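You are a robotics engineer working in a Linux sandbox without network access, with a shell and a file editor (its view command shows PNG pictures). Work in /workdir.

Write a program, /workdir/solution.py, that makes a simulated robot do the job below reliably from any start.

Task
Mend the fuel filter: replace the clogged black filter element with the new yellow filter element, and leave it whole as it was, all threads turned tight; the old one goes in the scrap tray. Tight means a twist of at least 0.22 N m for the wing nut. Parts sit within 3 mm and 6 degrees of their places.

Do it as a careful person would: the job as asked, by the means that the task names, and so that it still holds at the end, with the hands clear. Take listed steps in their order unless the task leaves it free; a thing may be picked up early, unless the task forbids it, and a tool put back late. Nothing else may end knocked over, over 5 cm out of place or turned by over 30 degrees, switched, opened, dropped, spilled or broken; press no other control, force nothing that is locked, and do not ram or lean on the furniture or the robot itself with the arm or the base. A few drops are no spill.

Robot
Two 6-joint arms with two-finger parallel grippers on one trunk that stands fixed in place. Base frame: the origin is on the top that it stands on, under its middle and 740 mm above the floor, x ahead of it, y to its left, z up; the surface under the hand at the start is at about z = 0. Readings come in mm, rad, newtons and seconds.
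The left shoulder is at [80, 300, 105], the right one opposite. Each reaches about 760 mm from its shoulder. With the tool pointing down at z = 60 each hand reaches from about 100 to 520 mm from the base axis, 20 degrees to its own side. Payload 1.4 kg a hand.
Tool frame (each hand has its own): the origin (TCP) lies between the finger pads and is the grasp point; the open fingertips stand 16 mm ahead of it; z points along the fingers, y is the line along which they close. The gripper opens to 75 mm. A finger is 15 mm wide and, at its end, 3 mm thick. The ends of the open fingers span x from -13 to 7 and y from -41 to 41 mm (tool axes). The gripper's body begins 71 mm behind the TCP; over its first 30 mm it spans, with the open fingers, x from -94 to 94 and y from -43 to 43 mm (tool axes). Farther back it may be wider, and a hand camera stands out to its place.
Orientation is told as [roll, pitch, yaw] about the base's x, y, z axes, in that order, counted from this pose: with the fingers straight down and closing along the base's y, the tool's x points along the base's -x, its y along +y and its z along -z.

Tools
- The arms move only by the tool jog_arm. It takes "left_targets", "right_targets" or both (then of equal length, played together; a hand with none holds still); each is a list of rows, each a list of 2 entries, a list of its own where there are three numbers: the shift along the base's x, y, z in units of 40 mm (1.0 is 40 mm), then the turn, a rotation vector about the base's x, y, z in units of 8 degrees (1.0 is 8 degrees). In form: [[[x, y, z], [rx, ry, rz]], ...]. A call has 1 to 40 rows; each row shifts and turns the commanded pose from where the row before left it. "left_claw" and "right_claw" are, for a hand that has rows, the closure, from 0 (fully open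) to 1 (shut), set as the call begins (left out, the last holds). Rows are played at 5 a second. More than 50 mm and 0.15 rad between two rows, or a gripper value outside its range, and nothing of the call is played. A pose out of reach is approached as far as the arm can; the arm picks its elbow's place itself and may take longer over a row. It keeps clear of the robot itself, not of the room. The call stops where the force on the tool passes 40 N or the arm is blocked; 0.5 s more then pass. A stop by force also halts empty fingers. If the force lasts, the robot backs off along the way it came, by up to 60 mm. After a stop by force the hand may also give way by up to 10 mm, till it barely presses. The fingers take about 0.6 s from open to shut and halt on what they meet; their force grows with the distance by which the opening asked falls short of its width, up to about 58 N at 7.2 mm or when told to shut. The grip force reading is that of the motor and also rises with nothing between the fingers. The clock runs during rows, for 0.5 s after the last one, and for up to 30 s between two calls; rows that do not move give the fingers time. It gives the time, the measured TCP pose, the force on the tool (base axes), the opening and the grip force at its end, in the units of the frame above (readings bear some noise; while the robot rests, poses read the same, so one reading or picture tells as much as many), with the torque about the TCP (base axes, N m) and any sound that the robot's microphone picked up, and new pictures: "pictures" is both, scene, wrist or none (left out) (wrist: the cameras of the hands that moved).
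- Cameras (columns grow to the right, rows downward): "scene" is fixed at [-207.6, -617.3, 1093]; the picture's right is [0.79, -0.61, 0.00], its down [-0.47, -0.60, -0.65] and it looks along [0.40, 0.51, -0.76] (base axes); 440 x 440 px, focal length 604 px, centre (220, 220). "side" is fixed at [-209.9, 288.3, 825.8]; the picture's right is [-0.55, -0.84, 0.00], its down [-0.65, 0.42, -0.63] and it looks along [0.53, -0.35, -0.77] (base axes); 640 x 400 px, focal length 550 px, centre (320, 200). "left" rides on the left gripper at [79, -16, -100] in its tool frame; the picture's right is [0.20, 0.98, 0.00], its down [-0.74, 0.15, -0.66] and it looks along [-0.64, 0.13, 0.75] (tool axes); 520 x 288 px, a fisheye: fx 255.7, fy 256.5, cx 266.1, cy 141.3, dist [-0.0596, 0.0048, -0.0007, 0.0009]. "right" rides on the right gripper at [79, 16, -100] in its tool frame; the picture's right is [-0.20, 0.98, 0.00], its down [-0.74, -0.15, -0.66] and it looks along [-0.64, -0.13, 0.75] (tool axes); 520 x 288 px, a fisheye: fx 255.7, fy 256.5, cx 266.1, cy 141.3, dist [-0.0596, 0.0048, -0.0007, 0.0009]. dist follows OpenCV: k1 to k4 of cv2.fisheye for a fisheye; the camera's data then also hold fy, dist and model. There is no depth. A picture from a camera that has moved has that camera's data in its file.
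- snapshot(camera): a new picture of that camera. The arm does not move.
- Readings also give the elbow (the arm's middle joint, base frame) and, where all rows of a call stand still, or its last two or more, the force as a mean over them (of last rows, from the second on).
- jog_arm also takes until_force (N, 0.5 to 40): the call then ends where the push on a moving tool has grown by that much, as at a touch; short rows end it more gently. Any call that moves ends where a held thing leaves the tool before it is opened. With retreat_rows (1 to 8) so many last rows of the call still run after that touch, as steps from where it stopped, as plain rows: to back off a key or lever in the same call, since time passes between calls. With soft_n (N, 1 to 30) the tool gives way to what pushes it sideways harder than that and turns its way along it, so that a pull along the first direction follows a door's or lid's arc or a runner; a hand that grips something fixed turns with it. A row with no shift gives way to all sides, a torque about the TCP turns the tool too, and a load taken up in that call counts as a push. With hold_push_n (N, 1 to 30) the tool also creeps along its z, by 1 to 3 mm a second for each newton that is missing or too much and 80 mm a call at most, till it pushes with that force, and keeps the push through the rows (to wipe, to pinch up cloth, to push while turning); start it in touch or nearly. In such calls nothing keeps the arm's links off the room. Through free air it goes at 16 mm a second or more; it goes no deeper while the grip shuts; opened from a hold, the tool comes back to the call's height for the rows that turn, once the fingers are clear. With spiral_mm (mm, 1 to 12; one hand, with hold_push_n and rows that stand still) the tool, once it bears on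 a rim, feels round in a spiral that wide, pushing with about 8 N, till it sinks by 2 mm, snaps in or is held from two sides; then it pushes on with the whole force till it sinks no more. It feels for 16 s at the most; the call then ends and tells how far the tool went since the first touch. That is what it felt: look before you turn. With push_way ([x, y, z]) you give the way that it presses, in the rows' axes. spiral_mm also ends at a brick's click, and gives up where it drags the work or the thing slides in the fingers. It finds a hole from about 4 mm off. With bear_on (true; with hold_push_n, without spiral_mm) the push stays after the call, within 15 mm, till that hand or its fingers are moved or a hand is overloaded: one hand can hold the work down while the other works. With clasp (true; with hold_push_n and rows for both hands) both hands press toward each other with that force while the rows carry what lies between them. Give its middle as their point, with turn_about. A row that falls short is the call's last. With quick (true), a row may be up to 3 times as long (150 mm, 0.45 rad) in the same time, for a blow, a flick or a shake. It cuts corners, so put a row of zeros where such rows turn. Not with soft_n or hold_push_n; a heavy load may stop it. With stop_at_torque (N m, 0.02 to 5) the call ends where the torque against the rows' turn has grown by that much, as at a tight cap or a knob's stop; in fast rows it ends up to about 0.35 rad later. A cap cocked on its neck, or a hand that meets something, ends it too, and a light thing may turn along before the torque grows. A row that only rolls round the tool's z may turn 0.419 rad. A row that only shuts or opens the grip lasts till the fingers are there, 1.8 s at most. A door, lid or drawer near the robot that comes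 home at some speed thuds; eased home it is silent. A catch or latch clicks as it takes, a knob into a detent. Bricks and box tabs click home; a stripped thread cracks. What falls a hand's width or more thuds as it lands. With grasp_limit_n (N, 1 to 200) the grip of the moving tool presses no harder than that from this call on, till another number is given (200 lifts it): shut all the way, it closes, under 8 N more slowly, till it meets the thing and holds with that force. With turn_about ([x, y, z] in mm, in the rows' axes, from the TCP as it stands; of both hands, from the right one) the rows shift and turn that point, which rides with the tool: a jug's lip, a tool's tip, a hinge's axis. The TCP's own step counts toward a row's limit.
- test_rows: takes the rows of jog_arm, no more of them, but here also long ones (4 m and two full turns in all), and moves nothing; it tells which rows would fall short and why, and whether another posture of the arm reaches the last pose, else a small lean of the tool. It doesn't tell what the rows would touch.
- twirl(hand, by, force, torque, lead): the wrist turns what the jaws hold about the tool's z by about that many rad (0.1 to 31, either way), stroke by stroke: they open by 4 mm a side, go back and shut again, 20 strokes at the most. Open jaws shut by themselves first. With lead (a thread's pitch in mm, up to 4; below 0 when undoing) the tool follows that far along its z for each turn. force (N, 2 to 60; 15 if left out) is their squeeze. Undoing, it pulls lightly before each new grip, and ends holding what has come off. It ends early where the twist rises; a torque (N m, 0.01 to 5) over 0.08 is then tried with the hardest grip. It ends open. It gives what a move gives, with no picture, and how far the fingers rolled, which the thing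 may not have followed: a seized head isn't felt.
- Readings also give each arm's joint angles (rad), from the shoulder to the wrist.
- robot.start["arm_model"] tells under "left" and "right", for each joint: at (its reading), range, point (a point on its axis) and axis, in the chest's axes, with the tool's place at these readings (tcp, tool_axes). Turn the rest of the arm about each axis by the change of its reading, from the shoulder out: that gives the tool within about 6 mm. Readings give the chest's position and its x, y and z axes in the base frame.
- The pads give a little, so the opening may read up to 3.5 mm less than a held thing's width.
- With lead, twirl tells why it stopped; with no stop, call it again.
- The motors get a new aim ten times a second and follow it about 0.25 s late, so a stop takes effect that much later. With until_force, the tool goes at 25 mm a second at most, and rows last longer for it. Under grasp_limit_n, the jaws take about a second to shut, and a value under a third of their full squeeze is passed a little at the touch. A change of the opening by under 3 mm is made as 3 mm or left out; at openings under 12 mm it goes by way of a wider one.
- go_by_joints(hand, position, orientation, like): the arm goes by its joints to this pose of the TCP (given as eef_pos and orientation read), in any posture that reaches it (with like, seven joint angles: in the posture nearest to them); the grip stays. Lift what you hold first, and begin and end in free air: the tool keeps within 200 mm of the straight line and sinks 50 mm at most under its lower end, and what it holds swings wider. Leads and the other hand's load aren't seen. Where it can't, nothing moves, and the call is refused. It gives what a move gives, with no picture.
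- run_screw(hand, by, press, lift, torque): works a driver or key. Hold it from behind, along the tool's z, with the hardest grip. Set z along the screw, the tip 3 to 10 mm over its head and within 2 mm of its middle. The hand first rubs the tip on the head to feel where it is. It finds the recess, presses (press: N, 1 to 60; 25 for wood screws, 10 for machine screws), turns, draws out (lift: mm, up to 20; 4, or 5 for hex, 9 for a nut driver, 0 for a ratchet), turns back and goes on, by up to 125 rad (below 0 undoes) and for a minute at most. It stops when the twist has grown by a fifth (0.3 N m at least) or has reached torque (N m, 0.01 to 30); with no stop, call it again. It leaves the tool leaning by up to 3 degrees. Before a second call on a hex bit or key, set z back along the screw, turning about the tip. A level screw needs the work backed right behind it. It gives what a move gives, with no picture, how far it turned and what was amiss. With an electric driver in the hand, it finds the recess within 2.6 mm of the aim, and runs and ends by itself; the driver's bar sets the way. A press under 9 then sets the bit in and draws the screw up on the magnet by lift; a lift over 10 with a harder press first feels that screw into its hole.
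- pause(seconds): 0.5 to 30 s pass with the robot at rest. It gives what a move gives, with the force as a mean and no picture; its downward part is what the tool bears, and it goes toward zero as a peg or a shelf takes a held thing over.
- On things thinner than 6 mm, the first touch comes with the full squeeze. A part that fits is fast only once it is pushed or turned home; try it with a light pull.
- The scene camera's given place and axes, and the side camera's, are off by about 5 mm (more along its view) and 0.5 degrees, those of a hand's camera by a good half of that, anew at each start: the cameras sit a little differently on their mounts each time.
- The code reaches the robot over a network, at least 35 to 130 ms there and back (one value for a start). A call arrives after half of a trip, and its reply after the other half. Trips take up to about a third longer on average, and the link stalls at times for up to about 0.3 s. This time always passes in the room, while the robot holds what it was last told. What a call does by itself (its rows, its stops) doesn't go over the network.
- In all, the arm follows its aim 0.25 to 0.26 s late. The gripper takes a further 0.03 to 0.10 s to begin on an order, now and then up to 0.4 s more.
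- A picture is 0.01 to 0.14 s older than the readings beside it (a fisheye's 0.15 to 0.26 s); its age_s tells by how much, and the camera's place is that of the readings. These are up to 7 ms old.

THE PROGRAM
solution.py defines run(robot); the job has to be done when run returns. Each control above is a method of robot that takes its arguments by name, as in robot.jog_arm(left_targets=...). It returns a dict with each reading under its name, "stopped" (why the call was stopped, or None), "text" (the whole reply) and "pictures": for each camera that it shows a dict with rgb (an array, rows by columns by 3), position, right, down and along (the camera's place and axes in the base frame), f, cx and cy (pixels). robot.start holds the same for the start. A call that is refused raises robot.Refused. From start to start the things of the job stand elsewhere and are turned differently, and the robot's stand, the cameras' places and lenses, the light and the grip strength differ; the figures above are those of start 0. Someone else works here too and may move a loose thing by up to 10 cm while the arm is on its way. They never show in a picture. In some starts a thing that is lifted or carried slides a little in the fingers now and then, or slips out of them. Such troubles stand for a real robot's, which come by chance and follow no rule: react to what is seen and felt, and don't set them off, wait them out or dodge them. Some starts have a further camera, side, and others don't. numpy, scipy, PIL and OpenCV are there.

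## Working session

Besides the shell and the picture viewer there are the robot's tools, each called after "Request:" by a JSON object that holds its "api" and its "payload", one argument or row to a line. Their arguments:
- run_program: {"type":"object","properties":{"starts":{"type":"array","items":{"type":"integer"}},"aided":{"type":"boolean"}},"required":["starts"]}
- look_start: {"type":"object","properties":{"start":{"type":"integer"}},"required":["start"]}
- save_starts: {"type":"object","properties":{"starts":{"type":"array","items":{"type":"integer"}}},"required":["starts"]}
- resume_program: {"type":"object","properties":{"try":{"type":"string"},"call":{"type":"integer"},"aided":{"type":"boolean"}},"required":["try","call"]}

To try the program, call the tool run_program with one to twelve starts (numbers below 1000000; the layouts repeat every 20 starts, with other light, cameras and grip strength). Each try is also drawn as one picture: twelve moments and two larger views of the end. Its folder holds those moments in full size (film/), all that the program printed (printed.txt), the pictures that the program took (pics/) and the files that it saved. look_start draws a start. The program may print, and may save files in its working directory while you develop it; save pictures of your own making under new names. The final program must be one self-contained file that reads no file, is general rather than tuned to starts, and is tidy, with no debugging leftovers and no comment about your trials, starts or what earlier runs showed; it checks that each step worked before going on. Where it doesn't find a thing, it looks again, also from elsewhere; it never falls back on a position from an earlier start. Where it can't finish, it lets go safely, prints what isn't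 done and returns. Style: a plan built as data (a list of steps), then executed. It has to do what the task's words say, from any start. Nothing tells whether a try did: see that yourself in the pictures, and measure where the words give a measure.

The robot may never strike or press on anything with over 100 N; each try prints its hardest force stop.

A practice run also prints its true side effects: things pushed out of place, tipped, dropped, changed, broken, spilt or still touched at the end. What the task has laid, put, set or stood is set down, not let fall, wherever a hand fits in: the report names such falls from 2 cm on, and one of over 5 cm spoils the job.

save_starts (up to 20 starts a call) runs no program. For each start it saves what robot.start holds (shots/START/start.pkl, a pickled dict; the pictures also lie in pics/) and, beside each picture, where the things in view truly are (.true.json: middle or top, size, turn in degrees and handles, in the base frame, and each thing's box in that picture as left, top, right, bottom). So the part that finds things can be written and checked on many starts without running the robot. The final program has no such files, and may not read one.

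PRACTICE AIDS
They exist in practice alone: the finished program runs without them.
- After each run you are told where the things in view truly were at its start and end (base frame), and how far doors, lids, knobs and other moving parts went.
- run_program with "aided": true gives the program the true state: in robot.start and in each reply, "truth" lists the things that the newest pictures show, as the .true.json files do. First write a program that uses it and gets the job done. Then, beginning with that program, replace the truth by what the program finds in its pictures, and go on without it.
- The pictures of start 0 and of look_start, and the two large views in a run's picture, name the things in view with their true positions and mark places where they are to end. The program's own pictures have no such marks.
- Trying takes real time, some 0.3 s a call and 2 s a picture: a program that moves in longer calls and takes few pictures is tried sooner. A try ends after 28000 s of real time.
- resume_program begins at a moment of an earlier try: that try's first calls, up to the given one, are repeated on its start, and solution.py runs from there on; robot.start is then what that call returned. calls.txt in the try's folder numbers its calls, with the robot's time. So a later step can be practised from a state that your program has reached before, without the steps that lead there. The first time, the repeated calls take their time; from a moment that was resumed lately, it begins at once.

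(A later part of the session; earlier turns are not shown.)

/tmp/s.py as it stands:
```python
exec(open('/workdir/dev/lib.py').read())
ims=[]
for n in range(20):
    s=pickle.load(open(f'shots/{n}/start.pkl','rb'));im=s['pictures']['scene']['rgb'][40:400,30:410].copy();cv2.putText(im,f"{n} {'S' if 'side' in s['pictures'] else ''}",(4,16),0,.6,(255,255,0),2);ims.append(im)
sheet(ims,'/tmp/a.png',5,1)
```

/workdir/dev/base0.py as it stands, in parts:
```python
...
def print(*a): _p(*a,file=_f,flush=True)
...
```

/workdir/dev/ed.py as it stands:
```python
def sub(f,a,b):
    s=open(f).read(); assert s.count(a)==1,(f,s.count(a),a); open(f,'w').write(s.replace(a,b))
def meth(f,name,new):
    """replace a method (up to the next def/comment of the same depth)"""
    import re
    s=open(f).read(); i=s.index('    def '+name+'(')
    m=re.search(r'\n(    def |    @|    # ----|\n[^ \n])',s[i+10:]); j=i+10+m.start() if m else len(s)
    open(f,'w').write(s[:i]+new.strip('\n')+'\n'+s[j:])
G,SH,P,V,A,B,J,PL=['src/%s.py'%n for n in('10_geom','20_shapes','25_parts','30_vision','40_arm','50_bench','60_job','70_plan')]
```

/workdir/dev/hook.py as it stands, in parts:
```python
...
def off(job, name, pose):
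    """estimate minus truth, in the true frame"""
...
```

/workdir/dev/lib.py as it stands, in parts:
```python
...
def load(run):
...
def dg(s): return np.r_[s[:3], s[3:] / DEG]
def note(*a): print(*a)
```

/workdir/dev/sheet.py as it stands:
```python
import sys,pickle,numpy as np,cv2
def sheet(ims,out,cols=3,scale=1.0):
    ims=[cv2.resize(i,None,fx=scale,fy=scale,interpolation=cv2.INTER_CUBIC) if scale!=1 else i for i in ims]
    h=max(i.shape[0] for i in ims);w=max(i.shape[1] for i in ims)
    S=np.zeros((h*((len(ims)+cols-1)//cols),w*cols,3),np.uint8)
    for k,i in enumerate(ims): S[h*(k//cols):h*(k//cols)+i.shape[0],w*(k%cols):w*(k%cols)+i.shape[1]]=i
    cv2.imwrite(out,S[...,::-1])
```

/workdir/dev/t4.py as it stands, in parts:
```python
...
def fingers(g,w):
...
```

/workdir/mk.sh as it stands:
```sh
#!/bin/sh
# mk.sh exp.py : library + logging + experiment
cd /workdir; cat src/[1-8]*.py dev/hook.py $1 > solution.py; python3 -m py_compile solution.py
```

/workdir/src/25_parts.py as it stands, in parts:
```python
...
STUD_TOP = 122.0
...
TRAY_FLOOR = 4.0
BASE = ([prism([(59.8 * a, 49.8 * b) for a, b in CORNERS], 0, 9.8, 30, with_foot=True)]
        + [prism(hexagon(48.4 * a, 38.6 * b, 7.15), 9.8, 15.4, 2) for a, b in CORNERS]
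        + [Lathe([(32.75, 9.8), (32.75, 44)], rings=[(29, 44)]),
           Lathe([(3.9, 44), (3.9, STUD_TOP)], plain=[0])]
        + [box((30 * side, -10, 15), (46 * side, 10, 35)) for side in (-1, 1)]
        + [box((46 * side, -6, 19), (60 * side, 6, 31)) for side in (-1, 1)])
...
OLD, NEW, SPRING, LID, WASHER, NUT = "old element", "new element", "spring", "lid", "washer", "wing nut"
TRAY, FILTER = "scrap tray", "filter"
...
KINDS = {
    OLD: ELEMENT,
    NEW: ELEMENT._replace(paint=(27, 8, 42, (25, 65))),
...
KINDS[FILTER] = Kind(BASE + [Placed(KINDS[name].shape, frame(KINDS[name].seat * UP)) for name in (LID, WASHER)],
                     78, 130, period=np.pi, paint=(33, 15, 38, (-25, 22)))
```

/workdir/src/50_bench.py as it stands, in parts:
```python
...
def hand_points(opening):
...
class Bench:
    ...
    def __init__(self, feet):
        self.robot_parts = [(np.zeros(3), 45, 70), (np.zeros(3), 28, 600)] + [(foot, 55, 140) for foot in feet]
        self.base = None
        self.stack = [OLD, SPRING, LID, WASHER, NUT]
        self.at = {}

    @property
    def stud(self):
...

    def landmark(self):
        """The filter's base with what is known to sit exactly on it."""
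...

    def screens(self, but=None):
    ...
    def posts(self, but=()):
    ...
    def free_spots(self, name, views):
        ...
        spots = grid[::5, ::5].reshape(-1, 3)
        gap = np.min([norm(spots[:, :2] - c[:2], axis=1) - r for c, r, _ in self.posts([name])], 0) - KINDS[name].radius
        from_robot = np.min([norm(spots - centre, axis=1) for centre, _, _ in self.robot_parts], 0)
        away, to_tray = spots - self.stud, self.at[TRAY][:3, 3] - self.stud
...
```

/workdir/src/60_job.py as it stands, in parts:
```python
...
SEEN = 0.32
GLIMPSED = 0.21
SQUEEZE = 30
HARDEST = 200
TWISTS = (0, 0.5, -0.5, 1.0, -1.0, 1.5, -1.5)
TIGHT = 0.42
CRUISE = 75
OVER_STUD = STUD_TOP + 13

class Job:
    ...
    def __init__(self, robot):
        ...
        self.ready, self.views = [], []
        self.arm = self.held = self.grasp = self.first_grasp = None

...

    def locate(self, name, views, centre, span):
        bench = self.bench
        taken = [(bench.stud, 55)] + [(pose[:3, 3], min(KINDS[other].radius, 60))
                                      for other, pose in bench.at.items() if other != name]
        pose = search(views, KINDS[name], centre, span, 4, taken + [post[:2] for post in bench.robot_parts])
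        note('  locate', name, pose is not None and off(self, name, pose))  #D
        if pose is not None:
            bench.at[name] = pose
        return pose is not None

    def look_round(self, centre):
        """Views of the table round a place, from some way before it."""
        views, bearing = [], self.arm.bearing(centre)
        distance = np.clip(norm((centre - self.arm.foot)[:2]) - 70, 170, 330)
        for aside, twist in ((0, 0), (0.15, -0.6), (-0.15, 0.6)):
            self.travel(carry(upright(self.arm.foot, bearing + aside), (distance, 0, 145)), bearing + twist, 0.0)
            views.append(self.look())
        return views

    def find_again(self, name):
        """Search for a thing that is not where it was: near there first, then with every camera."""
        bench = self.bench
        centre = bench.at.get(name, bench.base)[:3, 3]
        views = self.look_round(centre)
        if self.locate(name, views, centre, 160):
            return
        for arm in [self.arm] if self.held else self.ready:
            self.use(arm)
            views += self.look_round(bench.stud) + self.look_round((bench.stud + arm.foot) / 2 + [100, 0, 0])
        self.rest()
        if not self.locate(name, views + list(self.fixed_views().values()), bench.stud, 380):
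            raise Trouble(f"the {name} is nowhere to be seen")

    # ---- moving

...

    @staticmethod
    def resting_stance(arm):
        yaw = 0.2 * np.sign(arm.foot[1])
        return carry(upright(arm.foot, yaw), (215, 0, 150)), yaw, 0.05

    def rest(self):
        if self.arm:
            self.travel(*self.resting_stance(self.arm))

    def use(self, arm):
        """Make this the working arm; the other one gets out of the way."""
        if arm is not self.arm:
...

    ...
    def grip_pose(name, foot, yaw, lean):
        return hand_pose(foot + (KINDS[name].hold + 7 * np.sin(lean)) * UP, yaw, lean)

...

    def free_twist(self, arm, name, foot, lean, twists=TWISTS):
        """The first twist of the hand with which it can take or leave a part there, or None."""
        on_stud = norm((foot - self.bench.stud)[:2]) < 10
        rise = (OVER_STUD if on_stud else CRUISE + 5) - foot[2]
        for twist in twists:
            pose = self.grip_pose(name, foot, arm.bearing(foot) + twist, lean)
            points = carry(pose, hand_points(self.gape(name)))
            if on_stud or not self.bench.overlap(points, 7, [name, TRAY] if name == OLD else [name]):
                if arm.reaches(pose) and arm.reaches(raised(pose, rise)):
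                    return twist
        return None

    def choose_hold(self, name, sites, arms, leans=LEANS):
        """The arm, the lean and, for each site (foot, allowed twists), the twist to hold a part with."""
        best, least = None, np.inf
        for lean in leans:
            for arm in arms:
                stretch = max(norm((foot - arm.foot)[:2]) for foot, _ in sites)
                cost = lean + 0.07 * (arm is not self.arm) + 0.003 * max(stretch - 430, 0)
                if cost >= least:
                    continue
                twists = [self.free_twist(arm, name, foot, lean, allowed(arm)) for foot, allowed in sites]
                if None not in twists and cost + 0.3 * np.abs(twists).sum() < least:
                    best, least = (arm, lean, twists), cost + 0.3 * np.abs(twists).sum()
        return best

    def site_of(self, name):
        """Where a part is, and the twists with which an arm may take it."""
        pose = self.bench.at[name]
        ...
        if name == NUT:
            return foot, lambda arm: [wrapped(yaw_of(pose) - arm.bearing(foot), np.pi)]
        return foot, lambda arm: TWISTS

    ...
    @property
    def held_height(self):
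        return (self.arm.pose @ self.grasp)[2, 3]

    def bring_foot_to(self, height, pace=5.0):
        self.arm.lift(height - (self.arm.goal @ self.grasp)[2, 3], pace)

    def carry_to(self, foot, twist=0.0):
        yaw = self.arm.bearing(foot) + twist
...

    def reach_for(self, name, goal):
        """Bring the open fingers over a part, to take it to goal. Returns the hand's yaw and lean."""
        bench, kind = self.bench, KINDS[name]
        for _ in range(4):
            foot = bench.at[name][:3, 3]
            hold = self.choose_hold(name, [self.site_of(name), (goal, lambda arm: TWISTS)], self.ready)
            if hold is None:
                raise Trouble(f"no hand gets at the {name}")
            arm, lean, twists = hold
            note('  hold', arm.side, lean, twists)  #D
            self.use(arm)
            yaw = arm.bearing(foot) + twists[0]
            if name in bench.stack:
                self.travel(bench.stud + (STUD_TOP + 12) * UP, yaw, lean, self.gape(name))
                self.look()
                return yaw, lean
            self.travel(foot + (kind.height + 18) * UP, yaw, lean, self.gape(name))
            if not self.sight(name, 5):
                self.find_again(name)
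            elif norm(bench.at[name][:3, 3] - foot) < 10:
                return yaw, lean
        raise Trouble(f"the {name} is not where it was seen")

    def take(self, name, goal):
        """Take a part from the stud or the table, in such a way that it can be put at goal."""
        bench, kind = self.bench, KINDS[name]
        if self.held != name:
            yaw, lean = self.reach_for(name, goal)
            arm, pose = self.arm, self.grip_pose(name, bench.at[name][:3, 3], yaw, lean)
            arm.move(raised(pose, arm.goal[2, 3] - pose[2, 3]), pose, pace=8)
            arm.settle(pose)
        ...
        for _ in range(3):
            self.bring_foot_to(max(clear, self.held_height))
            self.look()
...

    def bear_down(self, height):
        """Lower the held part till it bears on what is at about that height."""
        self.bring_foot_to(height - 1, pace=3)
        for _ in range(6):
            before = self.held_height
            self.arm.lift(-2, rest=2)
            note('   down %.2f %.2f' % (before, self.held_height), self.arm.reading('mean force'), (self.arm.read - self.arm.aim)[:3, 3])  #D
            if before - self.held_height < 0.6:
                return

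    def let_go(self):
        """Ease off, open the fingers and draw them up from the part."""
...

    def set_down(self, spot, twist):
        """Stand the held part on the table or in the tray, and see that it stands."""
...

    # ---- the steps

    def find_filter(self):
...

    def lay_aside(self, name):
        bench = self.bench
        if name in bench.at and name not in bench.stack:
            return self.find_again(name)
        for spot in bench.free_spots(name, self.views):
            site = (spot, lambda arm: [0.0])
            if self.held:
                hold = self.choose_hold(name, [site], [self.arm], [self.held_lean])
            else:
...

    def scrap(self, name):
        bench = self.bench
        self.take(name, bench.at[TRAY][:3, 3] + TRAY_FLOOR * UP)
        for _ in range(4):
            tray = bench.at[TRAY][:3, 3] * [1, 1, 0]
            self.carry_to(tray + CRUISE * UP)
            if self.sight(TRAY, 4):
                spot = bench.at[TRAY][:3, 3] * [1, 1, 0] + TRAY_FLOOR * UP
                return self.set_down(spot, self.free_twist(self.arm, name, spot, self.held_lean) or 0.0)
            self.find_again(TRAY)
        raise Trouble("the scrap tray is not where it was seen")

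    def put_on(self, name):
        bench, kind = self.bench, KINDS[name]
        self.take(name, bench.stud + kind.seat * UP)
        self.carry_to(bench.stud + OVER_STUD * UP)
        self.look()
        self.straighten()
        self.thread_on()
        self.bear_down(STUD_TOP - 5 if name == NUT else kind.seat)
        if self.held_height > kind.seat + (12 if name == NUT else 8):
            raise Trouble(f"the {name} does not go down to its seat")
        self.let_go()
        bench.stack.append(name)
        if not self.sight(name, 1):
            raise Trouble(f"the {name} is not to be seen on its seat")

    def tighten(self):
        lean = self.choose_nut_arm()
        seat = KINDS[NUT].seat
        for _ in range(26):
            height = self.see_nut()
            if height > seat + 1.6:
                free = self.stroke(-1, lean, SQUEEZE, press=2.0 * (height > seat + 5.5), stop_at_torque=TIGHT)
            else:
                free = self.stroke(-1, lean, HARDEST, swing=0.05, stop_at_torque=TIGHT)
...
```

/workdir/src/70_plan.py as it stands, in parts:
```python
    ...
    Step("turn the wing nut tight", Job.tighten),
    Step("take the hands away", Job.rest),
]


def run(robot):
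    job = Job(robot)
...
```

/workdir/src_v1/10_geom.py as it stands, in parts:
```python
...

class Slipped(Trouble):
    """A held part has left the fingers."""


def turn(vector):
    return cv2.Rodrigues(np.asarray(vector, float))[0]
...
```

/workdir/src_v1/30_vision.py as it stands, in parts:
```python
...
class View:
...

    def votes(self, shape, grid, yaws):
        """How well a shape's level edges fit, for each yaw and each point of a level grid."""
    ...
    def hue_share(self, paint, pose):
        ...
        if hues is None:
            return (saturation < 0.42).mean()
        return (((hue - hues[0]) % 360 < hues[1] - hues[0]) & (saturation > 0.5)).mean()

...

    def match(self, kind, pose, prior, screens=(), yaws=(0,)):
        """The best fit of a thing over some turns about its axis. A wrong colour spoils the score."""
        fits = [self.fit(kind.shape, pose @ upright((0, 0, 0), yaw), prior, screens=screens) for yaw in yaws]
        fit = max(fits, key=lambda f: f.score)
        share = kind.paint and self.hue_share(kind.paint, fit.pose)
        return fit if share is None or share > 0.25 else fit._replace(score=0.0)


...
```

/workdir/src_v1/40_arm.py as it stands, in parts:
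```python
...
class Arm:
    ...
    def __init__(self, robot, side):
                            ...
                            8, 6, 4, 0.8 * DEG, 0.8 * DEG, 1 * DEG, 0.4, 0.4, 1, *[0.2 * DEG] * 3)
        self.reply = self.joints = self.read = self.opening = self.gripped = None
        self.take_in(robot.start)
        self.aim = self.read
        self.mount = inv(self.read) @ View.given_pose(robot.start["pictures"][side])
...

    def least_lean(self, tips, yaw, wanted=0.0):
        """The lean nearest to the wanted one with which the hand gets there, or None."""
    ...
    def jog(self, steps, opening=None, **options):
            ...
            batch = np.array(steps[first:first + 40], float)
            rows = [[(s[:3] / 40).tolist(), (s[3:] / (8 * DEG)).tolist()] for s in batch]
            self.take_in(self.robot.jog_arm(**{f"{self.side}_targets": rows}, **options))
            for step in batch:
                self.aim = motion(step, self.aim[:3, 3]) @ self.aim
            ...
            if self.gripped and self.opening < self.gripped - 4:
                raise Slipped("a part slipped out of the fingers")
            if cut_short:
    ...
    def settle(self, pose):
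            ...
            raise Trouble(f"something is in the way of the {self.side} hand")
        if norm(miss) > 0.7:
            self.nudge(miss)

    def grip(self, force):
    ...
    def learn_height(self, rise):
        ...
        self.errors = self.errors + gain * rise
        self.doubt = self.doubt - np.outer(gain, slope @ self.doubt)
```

```bash
cd /workdir && cut -c4-600 runs/017_start25/out.txt
```

```text
 left twist 0
 {'stopped': None, 'text': "left hand would fall short: row 2 (row 2: the arm would meet the robot's body; short by 83.0 mm and 0.0 rad; no clear posture reaches the last pose from here; it does with the tool turned by [0.524, 0.07, 0.035] rad about the base axes)", 'left hand would fall short': "row 2 (row 2: the arm would meet the robot's body; short by 83.0 mm and 0.0 rad; no clear posture reaches the last pose from here; it does with the tool turned by [0.524, 0.07, 0.035] rad about the base axes)", 'pictures': {}}
 {'stopped': None, 'text': "left hand would fall short: row 2 (row 2: the arm would meet the robot's body; short by 69.0 mm and 0.0 rad; no clear posture reaches the last pose from here; it does with the tool turned by [0.384, 0.349, 0.0] rad about the base axes)", 'left hand would fall short': "row 2 (row 2: the arm would meet the robot's body; short by 69.0 mm and 0.0 rad; no clear posture reaches the last pose from here; it does with the tool turned by [0.384, 0.349, 0.0] rad about the base axes)", 'pictures': {}}
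 {'stopped': None, 'text': "left hand would fall short: row 2 (row 2: the arm would meet the robot's body; short by 51.0 mm and 0.0 rad; no clear posture reaches the last pose from here; it does with the tool turned by [0.209, 0.14, 0.0] rad about the base axes)", 'left hand would fall short': "row 2 (row 2: the arm would meet the robot's body; short by 51.0 mm and 0.0 rad; no clear posture reaches the last pose from here; it does with the tool turned by [0.209, 0.14, 0.0] rad about the base axes)", 'pictures': {}}
 {'stopped': None, 'text': "left hand would fall short: row 2 (row 2: the arm would meet the robot's body; short by 8.0 mm and 0.0 rad; no clear posture reaches the last pose from here; it does with the tool turned by [0.07, 0.244, -0.017] rad about the base axes)", 'left hand would fall short': "row 2 (row 2: the arm would meet the robot's body; short by 8.0 mm and 0.0 rad; no clear posture reaches the last pose from here; it does with the tool turned by [0.07, 0.244, -0.017] rad about the base axes)", 'pictures': {}}
  140  B B B B . . . . . . .
 {'stopped': None, 'text': "left hand would fall short: row 1, 2 (row 1: the arm would meet the robot's body; short by 19.0 mm and 0.105 rad; no clear posture reaches the last pose from here)", 'left hand would fall short': "row 1, 2 (row 1: the arm would meet the robot's body; short by 19.0 mm and 0.105 rad; no clear posture reaches the last pose from here)", 'pictures': {}}
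  110  1 B B B . . . . . . .
   80  1 B B B . B B B B B .
   50  1 1 B B . B B B 1 B B
   20  1 1 B B B 1 1 1 1 1 1
 left twist 0.7
  140  B . . . . . . . . . .
  110  1 . . . . . . . . . .
   80  1 B B . . . B B B B B
   50  1 1 B . . B B B B B 1
   20  1 1 B . B B 1 1 1 B 1
 left twist 1.4
  140  1 B . . . . . . . . .
  110  1 1 B . . . . B B . .
   80  1 1 B B . . . B 1 . .
   50  1 1 1 B . B B B 1 1 1
   20  1 1 1 B . B B 1 1 1 1
 left twist -0.7
  140  B B . . . . . . . . .
  110  1 B B . . . B B . . .
   80  1 1 B . . . B 1 B B .
   50  1 1 B . . B 1 1 1 1 B
   20  1 1 1 . B 1 1 1 1 1 1
 right twist 0
  140  - - - - . . . . . . .
  110  - - - - . . . . . . .
   80  - - - - . . . B B B B
   50  - - - - . . . B 1 B B
   20  - - - - B B 1 1 1 1 1
 right twist 0.7
  140  - - - - . . . . . . .
  110  - - - - . . . . . . .
   80  - - - - . B B B B B B
   50  - - - - . 1 1 B B B B
   20  - - - - 1 1 1 B 1 1 1
 right twist 1.4
  140  - - - 1 . . . . . . .
  110  - - - 1 . . . . B B .
   80  - - - 1 . . . . 1 B .
   50  - - - 1 . . 1 1 1 1 B
   20  - - - 1 1 1 1 1 1 1 1
 right twist -0.7
  140  - - - - . . . . . . .
  110  - - - - . . . . . B B
   80  - - - - . . . B B 1 B
   50  - - - - . . B B 1 1 1
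   20  - - - - . . 1 1 1 1 1
 cpu 7.447732288
```

```bash
cd /workdir && python3 - <<'E'
exec(open('dev/ed.py').read())
sub(V,'saturation < 0.42','saturation < 0.33')
sub(V,'saturation > 0.5','saturation > 0.43')
sub(P,'(-25, 22)','(-25, 26)')
sub(V,'''

    def match(self, kind, pose, prior, screens=(), yaws=(0,)):
        """The best fit of a thing over some turns about its axis. A wrong colour spoils the score."""
        fits = [self.fit(kind.shape, pose @ upright((0, 0, 0), yaw), prior, screens=screens) for yaw in yaws]
        fit = max(fits, key=lambda f: f.score)
''','''
    def match(self, kind, pose, prior):
        """Fit a thing; a wrong colour spoils the score."""
        fit = self.fit(kind.shape, pose, prior)
''')
# ---- arm
sub(A,'''        self.take_in(robot.start)
''','''        self.felt = []
        self.take_in(robot.start)
''')
sub(A,'''    def least_lean(''','''    @staticmethod
    def rows(steps):
        return [[(step[:3] / 40).tolist(), (step[3:] / (8 * DEG)).tolist()] for step in steps]

    def keeps_off_robot(self, *poses):
        """Whether the arm can be at these poses without meeting the robot's own body."""
        aims = [self.aim, *map(self.aim_for, poses)]
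        rows = self.rows(map(step_between, aims, aims[1:]))
        return "body" not in self.robot.test_rows(**{f"{self.side}_targets": rows})["text"]

    def least_lean(''')
sub(A,'''            rows = [[(s[:3] / 40).tolist(), (s[3:] / (8 * DEG)).tolist()] for s in batch]
            self.take_in(self.robot.jog_arm(**{f"{self.side}_targets": rows}, **options))
''','''            self.take_in(self.robot.jog_arm(**{f"{self.side}_targets": self.rows(batch)}, **options))
''')
sub(A,'''                raise Slipped("a part''','''                self.gripped = None
                raise Trouble("a part''')
sub(G,'''class Slipped(Trouble):
    """A held part has left the fingers."""


''','')
sub(A,'''        if norm(miss) > 0.7:
            self.nudge(miss)
''','''        for tolerance in (0.7, 1.2):
            if norm(miss) > tolerance:
                self.nudge(miss)
                miss = step_between(self.pose, pose)[:3]
        note('   settled', miss)  #D
''')
sub(A,'''        self.doubt = self.doubt - np.outer(gain, slope @ self.doubt)
''','''        self.doubt = self.doubt - np.outer(gain, slope @ self.doubt)
        self.felt.append(carry(self.pose, FINGERTIP))
        note('   height %.1f' % rise)  #D
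''')
# ---- bench
sub(B,'''        self.at = {}
''','''        self.at = {}
        self.shunned = []
''')
sub(B,'''    def landmark(self):''','''    def on_stud(self, point):
        return norm((point - self.stud)[:2]) < 10

    def in_tray(self, point):
        return TRAY in self.at and abs(carry(inv(self.at[TRAY]), point)[:2]).max() < 52

    def ground(self, point):
        """The place under a point where a thing would stand."""
        return np.r_[point[:2], TRAY_FLOOR * self.in_tray(point)]

    def landmark(self):''')
sub(B,'''        gap = np.min([norm(spots[:, :2] - c[:2], axis=1) - r for c, r, _ in self.posts([name])], 0) - KINDS[name].radius
''','''        circles = [post[:2] for post in self.posts([name])] + [(spot, 45) for spot in self.shunned]
        gap = np.min([norm(spots[:, :2] - c[:2], axis=1) - r for c, r in circles], 0) - KINDS[name].radius
''')
# ---- job
meth(J,'sight','''
    def sight(self, name, slack, rise=1.0, enough=None):
        """Look for a thing within a few mm of where it is thought to be. Returns whether it is there."""
        kind, bench, view = KINDS[name], self.bench, self.look()
        prior = spread(slack, slack, rise, 0.005, 0.005, 0.1)
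        fits = [view.fit(kind.shape, bench.at[name] @ upright((0, 0, 0), yaw), prior, screens=bench.screens(name))
                for yaw in (np.arange(-3, 4) * 0.17 if name == NUT else [0])]
        fit = max(fits, key=lambda f: f.score)
        note('   sight', name, dg(fit.step), '%.2f' % fit.score, fit.count, 'z %.2f yaw %.0f' % (fit.pose[2, 3], yaw_of(fit.pose) / DEG), off(self, name, fit.pose))  #D
        seen = fit.score > (enough or (GLIMPSED if norm(fit.step[:2]) < 4 and kind.radius < 25 else SEEN))
        if seen:
            bench.at[name] = upright(fit.pose[:3, 3], yaw_of(fit.pose))
        return seen
''')
meth(J,'locate','''
    def locate(self, name, views, centre, span):
        """Search pictures for a thing that stands within span of centre. Returns whether it was found."""
        bench = self.bench
        taken = [(bench.stud, 55)] + [(pose[:3, 3], KINDS[other].radius + 4)
                                      for other, pose in bench.at.items() if other not in (name, TRAY)]
        pose = search(views, KINDS[name], centre, span, 4, taken + [post[:2] for post in bench.robot_parts])
        note('  locate', name, pose is not None and off(self, name, pose))  #D
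        if pose is not None:
            bench.at[name] = pose if name == TRAY else upright(bench.ground(pose[:3, 3]), yaw_of(pose))
        return pose is not None
''')
meth(J,'look_round','''
    def look_round(self, centre):
        """Views to all sides from high over the table, as near to centre as the hand easily gets."""
        arm, views = self.arm, []
        distance = np.clip(norm((centre - arm.foot)[:2]) - 50, 220, 350)
        tips = carry(upright(arm.foot, arm.bearing(centre)), (distance, 0, 140))
        tips[0] = np.clip(tips[0], 180, self.bench.stud[0] + 90)
        for twist in (-1.9, -0.95, 0, 0.95, 1.9):
            lean = arm.least_lean(tips, arm.bearing(tips) + twist)
            if lean is not None:
                self.travel(tips, arm.bearing(tips) + twist, lean)
                views.append(self.look())
        return views
''')
meth(J,'find_again','''
    def find_again(self, name):
        """Search for a thing that is not where it was: near there first, then farther and with every camera."""
        bench, views = self.bench, []
        centre = bench.at.get(name, bench.base)[:3, 3]
        arms = [self.arm] if self.held else sorted(self.ready, key=lambda arm: norm(arm.foot - centre))
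        for span, shifts in ((150, [(0, 0, 0)]), (350, [(60, 130, 0), (60, -130, 0)])):
            for arm in arms:
                self.use(arm)
                for shift in shifts:
                    views += self.look_round(centre + shift)
                if self.locate(name, views + list(self.fixed_views().values()), centre, span):
                    return
        raise Trouble(f"the {name} is nowhere to be seen")
''')
meth(J,'travel','''
    def route(self, end, opening):
        """Poses from the hand's goal to a stance, passing over whatever stands between."""
        arm = self.arm
        start = np.r_[arm.stance]
        count = int(max(norm((end - start)[:2]) / 18, abs(end - start)[3:].max() / 0.11)) + 2
        way = np.linspace(start, end, count)
        way[1:-1, 2] = min(start[2], end[2])
        floor = CRUISE if norm((end - start)[:2]) > 30 else 0
        for w in way:
            points = self.extent(hand_pose(w[:3], *w[3:]), opening)
            w[2] += max(self.bench.overlap(points, 10), floor - points[:, 2].min())
        way[:, 2] = np.minimum(np.maximum.accumulate(way[:, 2]), np.maximum.accumulate(way[::-1, 2])[::-1])
        way[:, 2] = cv2.dilate(way[:, 2].copy(), np.ones((3, 1))).ravel()
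        for w in way:
            w[4] = arm.least_lean(w[:3], w[3], w[4])
        if np.isnan(way).any():
            raise Trouble(f"the {arm.side} hand finds no way to {end[:3].round()}")
        return [hand_pose(w[:3], *w[3:]) for w in [*way, end]]

    def travel(self, tips, yaw, lean, opening=None):
        arm = self.arm
        for _ in range(2):
            whole = arm.move(*self.route(np.r_[tips, yaw, lean], max(arm.opening, opening or 0)), opening=opening)
            if arm.reply["stopped"]:
                raise Trouble(f"the {arm.side} arm was stopped: {arm.reply['stopped']}")
            if whole or norm(arm.stance[0] - tips) < 8:
                return
        raise Trouble(f"the {arm.side} hand does not get to {np.round(tips)}")
''')
meth(J,'free_twist','''
    def free_twist(self, arm, name, foot, lean, twists=TWISTS):
        """The first twist of the hand with which it can take or leave a part there, or None."""
        bench = self.bench
        rise = (OVER_STUD if bench.on_stud(foot) else CRUISE + 5) - foot[2]
        cramped = any(norm((foot - centre)[:2]) < 200 for centre, _, _ in bench.robot_parts)
        for twist in twists:
            pose = self.grip_pose(name, foot, arm.bearing(foot) + twist, lean)
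            points = carry(pose, hand_points(self.gape(name)))
            if not bench.on_stud(foot) and bench.overlap(points, 7, [name] + [TRAY] * int(bench.in_tray(foot))):
                continue
            if arm.reaches(pose) and arm.reaches(raised(pose, rise)):
                if not cramped or arm.keeps_off_robot(raised(pose, rise), frame((-6, 0, -6)) @ pose):
                    return twist
        return None
''')
meth(J,'choose_hold','''
    def choose_hold(self, name, sites, arms, leans=LEANS):
        """The arm, the lean and, for each site (foot, allowed twists), the twist to hold a part with."""
        best, least = None, np.inf
        for lean in leans:
            for arm in arms:
                stretch = max(norm((foot - arm.foot)[:2]) for foot, _ in sites)
                cost, twists = abs(lean) + 0.07 * (arm is not self.arm) + 0.003 * max(stretch - 430, 0), []
                for foot, allowed in sites:
                    if cost < least:
                        twists.append(self.free_twist(arm, name, foot, lean, allowed(arm)))
                        cost += np.inf if twists[-1] is None else 0.3 * abs(twists[-1])
                if cost < least:
                    best, least = Hold(arm, lean, twists), cost
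        return best
''')
sub(J,'''TIGHT = 0.42
''','''TIGHT = 0.42
Hold = namedtuple("Hold", "arm lean twists")
''')
sub(J,'TWISTS = (0, 0.5, -0.5, 1.0, -1.0, 1.5, -1.5)','TWISTS = (0, 0.4, -0.4, 0.8, -0.8, 1.2, -1.2, 1.6, -1.6)')
sub(J,'''            return foot, lambda arm: [wrapped(yaw_of(pose) - arm.bearing(foot), np.pi)]
''','''            return foot, lambda arm: sorted(wrapped(yaw_of(pose) - arm.bearing(foot) + np.array([0, np.pi])), key=abs)
''')
meth(J,'reach_for','''
    def reach_for(self, name, goal):
        """Bring the open fingers over a part, held so that it can be put at goal if there is such a hold.
        Returns the hand's yaw and lean."""
        bench, kind = self.bench, KINDS[name]
        for _ in range(4):
            foot = bench.at[name][:3, 3]
            sites = [self.site_of(name), (goal, lambda arm: TWISTS)]
            hold = self.choose_hold(name, sites, self.ready, LEANS[:8])
            if hold is None:
                self.rest()
                hold = (self.choose_hold(name, sites, self.ready, LEANS[:8])
                        or self.choose_hold(name, sites[:1], self.ready, np.r_[LEANS[:12], -LEANS[:10]][::2]))
            if hold is None:
                raise Trouble(f"no hand gets at the {name}")
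            note('  hold', hold.arm.side, round(hold.lean, 2), np.round(hold.twists, 1))  #D
            self.use(hold.arm)
            yaw = hold.arm.bearing(foot) + hold.twists[0]
            if name in bench.stack:
                self.travel(bench.stud + (max(STUD_TOP, foot[2] + kind.height) + 12) * UP, yaw, hold.lean, self.gape(name))
                if not self.look().anchored:
                    raise Trouble("the filter is not to be seen under the hand")
                return yaw, hold.lean
            self.travel(foot + (kind.height + 18) * UP, yaw, hold.lean, self.gape(name))
            if not self.sight(name, 5):
                self.find_again(name)
            elif norm(bench.at[name][:3, 3] - foot) < 10:
                return yaw, hold.lean
        raise Trouble(f"the {name} is not where it was seen")
''')
meth(J,'take','''
    def pick(self, name, goal):
        """Shut the fingers on a part on the stud or on the table."""
        bench, kind = self.bench, KINDS[name]
        yaw, lean = self.reach_for(name, goal)
        arm, foot, loose = self.arm, bench.at[name][:3, 3], name not in bench.stack
        pose = self.grip_pose(name, foot, yaw, lean)
        arm.move(raised(pose, arm.goal[2, 3] - pose[2, 3]), pose, pace=8)
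        if loose and kind.hold < 10 and not any(norm((point - foot)[:2]) < 20 for point in arm.felt):
            ground = bench.ground(foot)
            self.bear_down(ground[2])
            if abs(ground[2] - self.lowest) < 7:
                arm.learn_height(ground[2] - self.lowest)
            bench.at[name][:3, 3] = ground
            arm.lift(kind.hold + 1 + (arm.read - arm.aim)[2, 3])
            self.sight(name, 3, 0.3)
            pose = self.grip_pose(name, bench.at[name][:3, 3], yaw, lean)
            arm.move(pose)
        arm.settle(pose)
        if loose and not self.sight(name, 1.5, 0.5, enough=GLIMPSED):
            raise Trouble(f"the {name} is not between the fingers")
        self.close_on(name, SQUEEZE)
        self.take_over(name)

    def lift_clear(self):
        clear = OVER_STUD if self.bench.on_stud(carry(self.arm.pose @ self.grasp, (0, 0, 0))) else 16
        for _ in range(3):
            self.bring_to(max(clear, self.lowest))
            self.look()
            if self.lowest > clear - 8:
                return
        raise Trouble(f"the {self.held} does not come up")

    def take(self, name, goal):
        """Lift a part in such a way that it can be put at goal. From an awkward place it is first stood elsewhere."""
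        for _ in range(2):
            if self.held != name:
                self.pick(name, goal)
            self.lift_clear()
            if self.free_twist(self.arm, name, goal, self.held_lean + 0.04 * self.bench.on_stud(goal)) is not None:
                return
            self.park()
        raise Trouble(f"no hand can take the {name} to its place")
''')
meth(J,'bear_down','''
    def bear_down(self, height):
        """Lower the held part, or the empty fingers, till they bear on what is at about that height."""
        self.bring_to(height - 1, pace=3)
        for _ in range(6):
            before = self.lowest
            self.arm.lift(-2, rest=2)
            note('   down %.2f %.2f' % (before, self.lowest), self.arm.reading('mean force'), (self.arm.read - self.arm.aim)[:3, 3])  #D
            if before - self.lowest < 0.6:
                return
''')
meth(J,'set_down','''
    def set_down(self, spot):
        """Stand the held part on the spot under it, and see that it stands."""
        name, arm = self.held, self.arm
        self.straighten()
        self.bring_to(spot[2] + 15, pace=12)
        self.bear_down(spot[2])
        self.look()
        if abs(spot[2] - self.lowest) > 7.5:
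            self.bench.shunned.append(spot)
            raise Trouble(f"the {name} does not come down flat")
        arm.learn_height(spot[2] - self.lowest)
        self.let_go()
        self.bench.at[name][2, 3] = spot[2]
        if not self.sight(name, 2, 0.5):
            self.lost = name
            raise Trouble(f"the {name} does not stand where it was put")

    def parking_spot(self, name):
        """A free place for a part that a hand can take it to."""
        for spot in self.bench.free_spots(name, self.views):
            site = (spot, lambda arm: TWISTS[:5])
            if self.held:
                hold = self.choose_hold(name, [site], [self.arm], [self.held_lean])
            else:
                hold = self.choose_hold(name, [self.site_of(name), site], self.ready, LEANS[:8:2])
            if hold:
                note('  spot', spot)  #D
                return spot
        raise Trouble(f"there is no room for the {name}")

    def park(self):
        """Stand the held part on bare table."""
        for doubts_left in (2, 1, 0):
            spot = self.parking_spot(self.held)
            self.carry_over(spot)
            clutter = self.look().clutter(spot, KINDS[self.held].radius + 12)
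            note('  clutter %.3f' % clutter)  #D
            if clutter < 0.06 or not doubts_left:
                return self.set_down(spot)
            self.bench.shunned.append(spot)
''')
meth(J,'held_height','''
    def lowest(self):
        """The height of the held part's foot, or of the empty fingertips."""
        return self.lowest_at(self.arm.pose)

    def lowest_at(self, pose):
        return (pose @ self.grasp)[2, 3] if self.held else carry(pose, FINGERTIP)[2] - 7 * abs(pose[2, 0])
''')
meth(J,'bring_foot_to','''
    def bring_to(self, height, pace=5.0):
        self.arm.lift(height - self.lowest_at(self.arm.goal), pace)
''')
meth(J,'carry_to','''
    def carry_over(self, place):
        """Carry the held part to a safe height over a place."""
        arm, lean = self.arm, self.held_lean
        yaw = arm.bearing(place) + (self.free_twist(arm, self.held, place, lean) or 0.0)
        foot = np.r_[place[:2], OVER_STUD if self.bench.on_stud(place) else CRUISE]
        self.travel(foot - (hand_pose((0, 0, 0), yaw, lean) @ self.grasp)[:3, 3], yaw, lean)
''')
meth(J,'lay_aside','''
    def lay_aside(self, name):
        if name in self.bench.stack:
            self.pick(name, self.parking_spot(name))
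        if self.held:
            self.lift_clear()
            self.park()
''')
meth(J,'scrap','''
    def scrap(self, name):
        bench = self.bench
        for _ in range(4):
            if name in bench.at and bench.in_tray(bench.at[name][:3, 3]):
                return
            spot = bench.ground(bench.at[TRAY][:3, 3])
            self.take(name, spot)
            self.carry_over(spot)
            if not self.sight(TRAY, 4):
                self.find_again(TRAY)
            elif norm((bench.at[TRAY][:3, 3] - spot)[:2]) < 8:
                self.set_down(spot)
        raise Trouble("the scrap tray is not where it was seen")
''')
meth(J,'put_on','''
    def put_on(self, name):
        bench = self.bench
        if name in bench.stack and bench.at[name][2, 3] < resting_height(name) + 3:
            return
        place = bench.stud + resting_height(name) * UP
        self.take(name, place)
        self.carry_over(place)
        self.look()
        self.straighten()
        self.thread_on()
        self.bear_down(place[2])
        if self.lowest > place[2] + 3:
            self.arm.nudge()
        if self.lowest > place[2] + 8:
            raise Trouble(f"the {name} does not go down to its seat")
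        self.let_go()
        if not self.sits_on_stud(name, GLIMPSED):
            self.lost = name
            raise Trouble(f"the {name} is not to be seen on its seat")
        if bench.at[name][2, 3] > place[2] + 3:
            raise Trouble(f"the {name} sits too high")
''')
sub(J,'''    def locate(self,''','''    def sits_on_stud(self, name, enough):
        """Look whether a part has come to rest on top of the stack."""
        bench = self.bench
        bench.at[name][:3, 3] = bench.stud + resting_height(name) * UP
        seen = self.sight(name, 0.7, 1.5, enough)
        if seen:
            bench.stack.append(name)
        return seen

    def locate(self,''')
sub(J,'''    # ---- the steps
''','''    # ---- after a trouble

    def retrieve(self, name):
        """Find out where a part has landed: back on the stud, or on the table."""
        bench = self.bench
        last = bench.at[name][:3, 3].copy()
        if norm((last - bench.stud)[:2]) < 25:
            tips, yaw = bench.stud + (STUD_TOP + 26) * UP, self.arm.bearing(bench.stud)
            self.travel(tips, yaw, self.arm.least_lean(tips, yaw, 0.1), FULL_OPENING)
            if self.sits_on_stud(name, CLEARLY_SEEN):
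                return
        bench.at[name][:3, 3] = bench.ground(last)
        self.find_again(name)

    def free_hand(self):
        """Leave the working hand empty, open and clear of things. A held part is stood on the table."""
        arm, name = self.arm, self.held
        if name and arm.gripped:
            self.lift_clear()
            self.park()
        elif arm:
            if name:
                pose = arm.pose @ self.grasp
                self.bench.at[name], self.held, self.lost = upright(pose[:3, 3], yaw_of(pose)), None, name
            arm.open(max(arm.opening, 45))
            if self.lowest < CRUISE:
                self.bring_to(CRUISE, pace=12)

    def recover(self):
        """Get to a state from which a step can begin anew."""
        self.free_hand()
        if self.lost:
            self.retrieve(self.lost)
            self.lost = None

    # ---- the steps
''')
sub(J,'self.arm = self.held = self.grasp','self.arm = self.held = self.lost = self.grasp')
sub(J,'GLIMPSED = 0.21\n','GLIMPSED = 0.21\nCLEARLY_SEEN = 0.37\n')
sub(J,'7 * np.sin(lean)','7 * np.sin(abs(lean))')
s=open(J).read().replace('self.held_height','self.lowest').replace('bring_foot_to','bring_to');open(J,'w').write(s)
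open(P,'a').write('''

def resting_height(name):
    """Where a part comes to rest when it is put on the stud: the nut stops at the start of the thread."""
    return 116.6 if name == NUT else KINDS[name].seat
''')
sub(V,'''    def votes(self,''','''    def clutter(self, centre, radius):
        """The share of a disc on the table that shows edges."""
        grid = level_grid(centre, radius, 1.0)
        return (abs(self.level_edges(grid)) > 0.6)[norm(grid - centre, axis=-1) < radius].mean()

    def votes(self,''')
sub(B,'(np.zeros(3), 45, 70), (np.zeros(3), 28, 600)]','(np.zeros(3), 45, 70)]')
s=open(PL).read();s=s[:s.index('def run(')]+'''def attempt(job, step):
    """Do a step, with a new beginning after each trouble. Returns whether it got done."""
    for number in range(ATTEMPTS):
        try:
            if number:
                job.recover()
            step.action(job, *step.arguments)
            return True
        except (Trouble, job.robot.Refused) as trouble:
            note('TROUBLE', trouble)  #D
            print(f"Trouble in '{step.words}': {trouble}")
    return False


def run(robot):
    job = Job(robot)
    for number, step in enumerate(PLAN):
        note('STEP', step.words)  #D
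        if not attempt(job, step):
            job.lost = None
            for last_step in RETREAT:
                attempt(job, last_step)
            print("Not done:", "; ".join(left.words for left in PLAN[number:]))
            return
    print("Done: the filter has its new element, the wing nut is tight, the old element is in the scrap tray.")
'''
s=s.replace('''Job.rest),
]
''','''Job.rest),
]
RETREAT = [Step("let go safely", Job.free_hand), PLAN[-1]]
ATTEMPTS = 5
''')
open(PL,'w').write(s)
E
cat > dev/t15.py <<'E'
exec(open('/workdir/dev/lib.py').read())
import re,collections
R=collections.defaultdict(list)
order=[NUT,WASHER,LID,SPRING,OLD]
for run in sorted(glob.glob('runs/01[56]*')):
    d=load(run[5:]);L=open(run+'/out.txt').read()
    for i,nx in enumerate(order[1:]):
        m=re.search(r'\[(\d+)\] STEP (lay|put) the '+nx,L)
        if not m: continue
        f=[f for f in d['fits'] if f['name']=='base' and f['fish'] and f['call']>=int(m[1])]
        if not f: continue
        f=f[0];B=f['pose0'];C=B@inv(f['pose']);r=d['log'][f['call']][2];side=list(r['pictures'])[0]
        v=View(r['pictures'][side],C@f['cam'],[(finger_bodies(r[side+'_gripper_width']),C@f['hand'])]);n=order[i]
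        sc=[(BASE,B)]+[(KINDS[k].shape,raised(B,KINDS[k].seat)) for k in order[i+1:]]
        R[n].append(max(v.fit(KINDS[n].shape,raised(B,resting_height(n))@upright((0,0,0),y),spread(.7,.7,1.5,.005,.005,.1),screens=sc).score for y in (np.arange(7)*.4 if n==NUT else [0])))
for k,v in R.items(): print(k,np.sort(v)[[0,len(v)//2,-2,-1]])
E
./mk.sh; python3 dev/t15.py
```

```text
wing nut [0.09 0.15 0.21 0.21]
washer [0.17 0.4  0.53 0.54]
lid [0.15 0.2  0.24 0.24]
spring [0.09 0.12 0.15 0.2 ]
```

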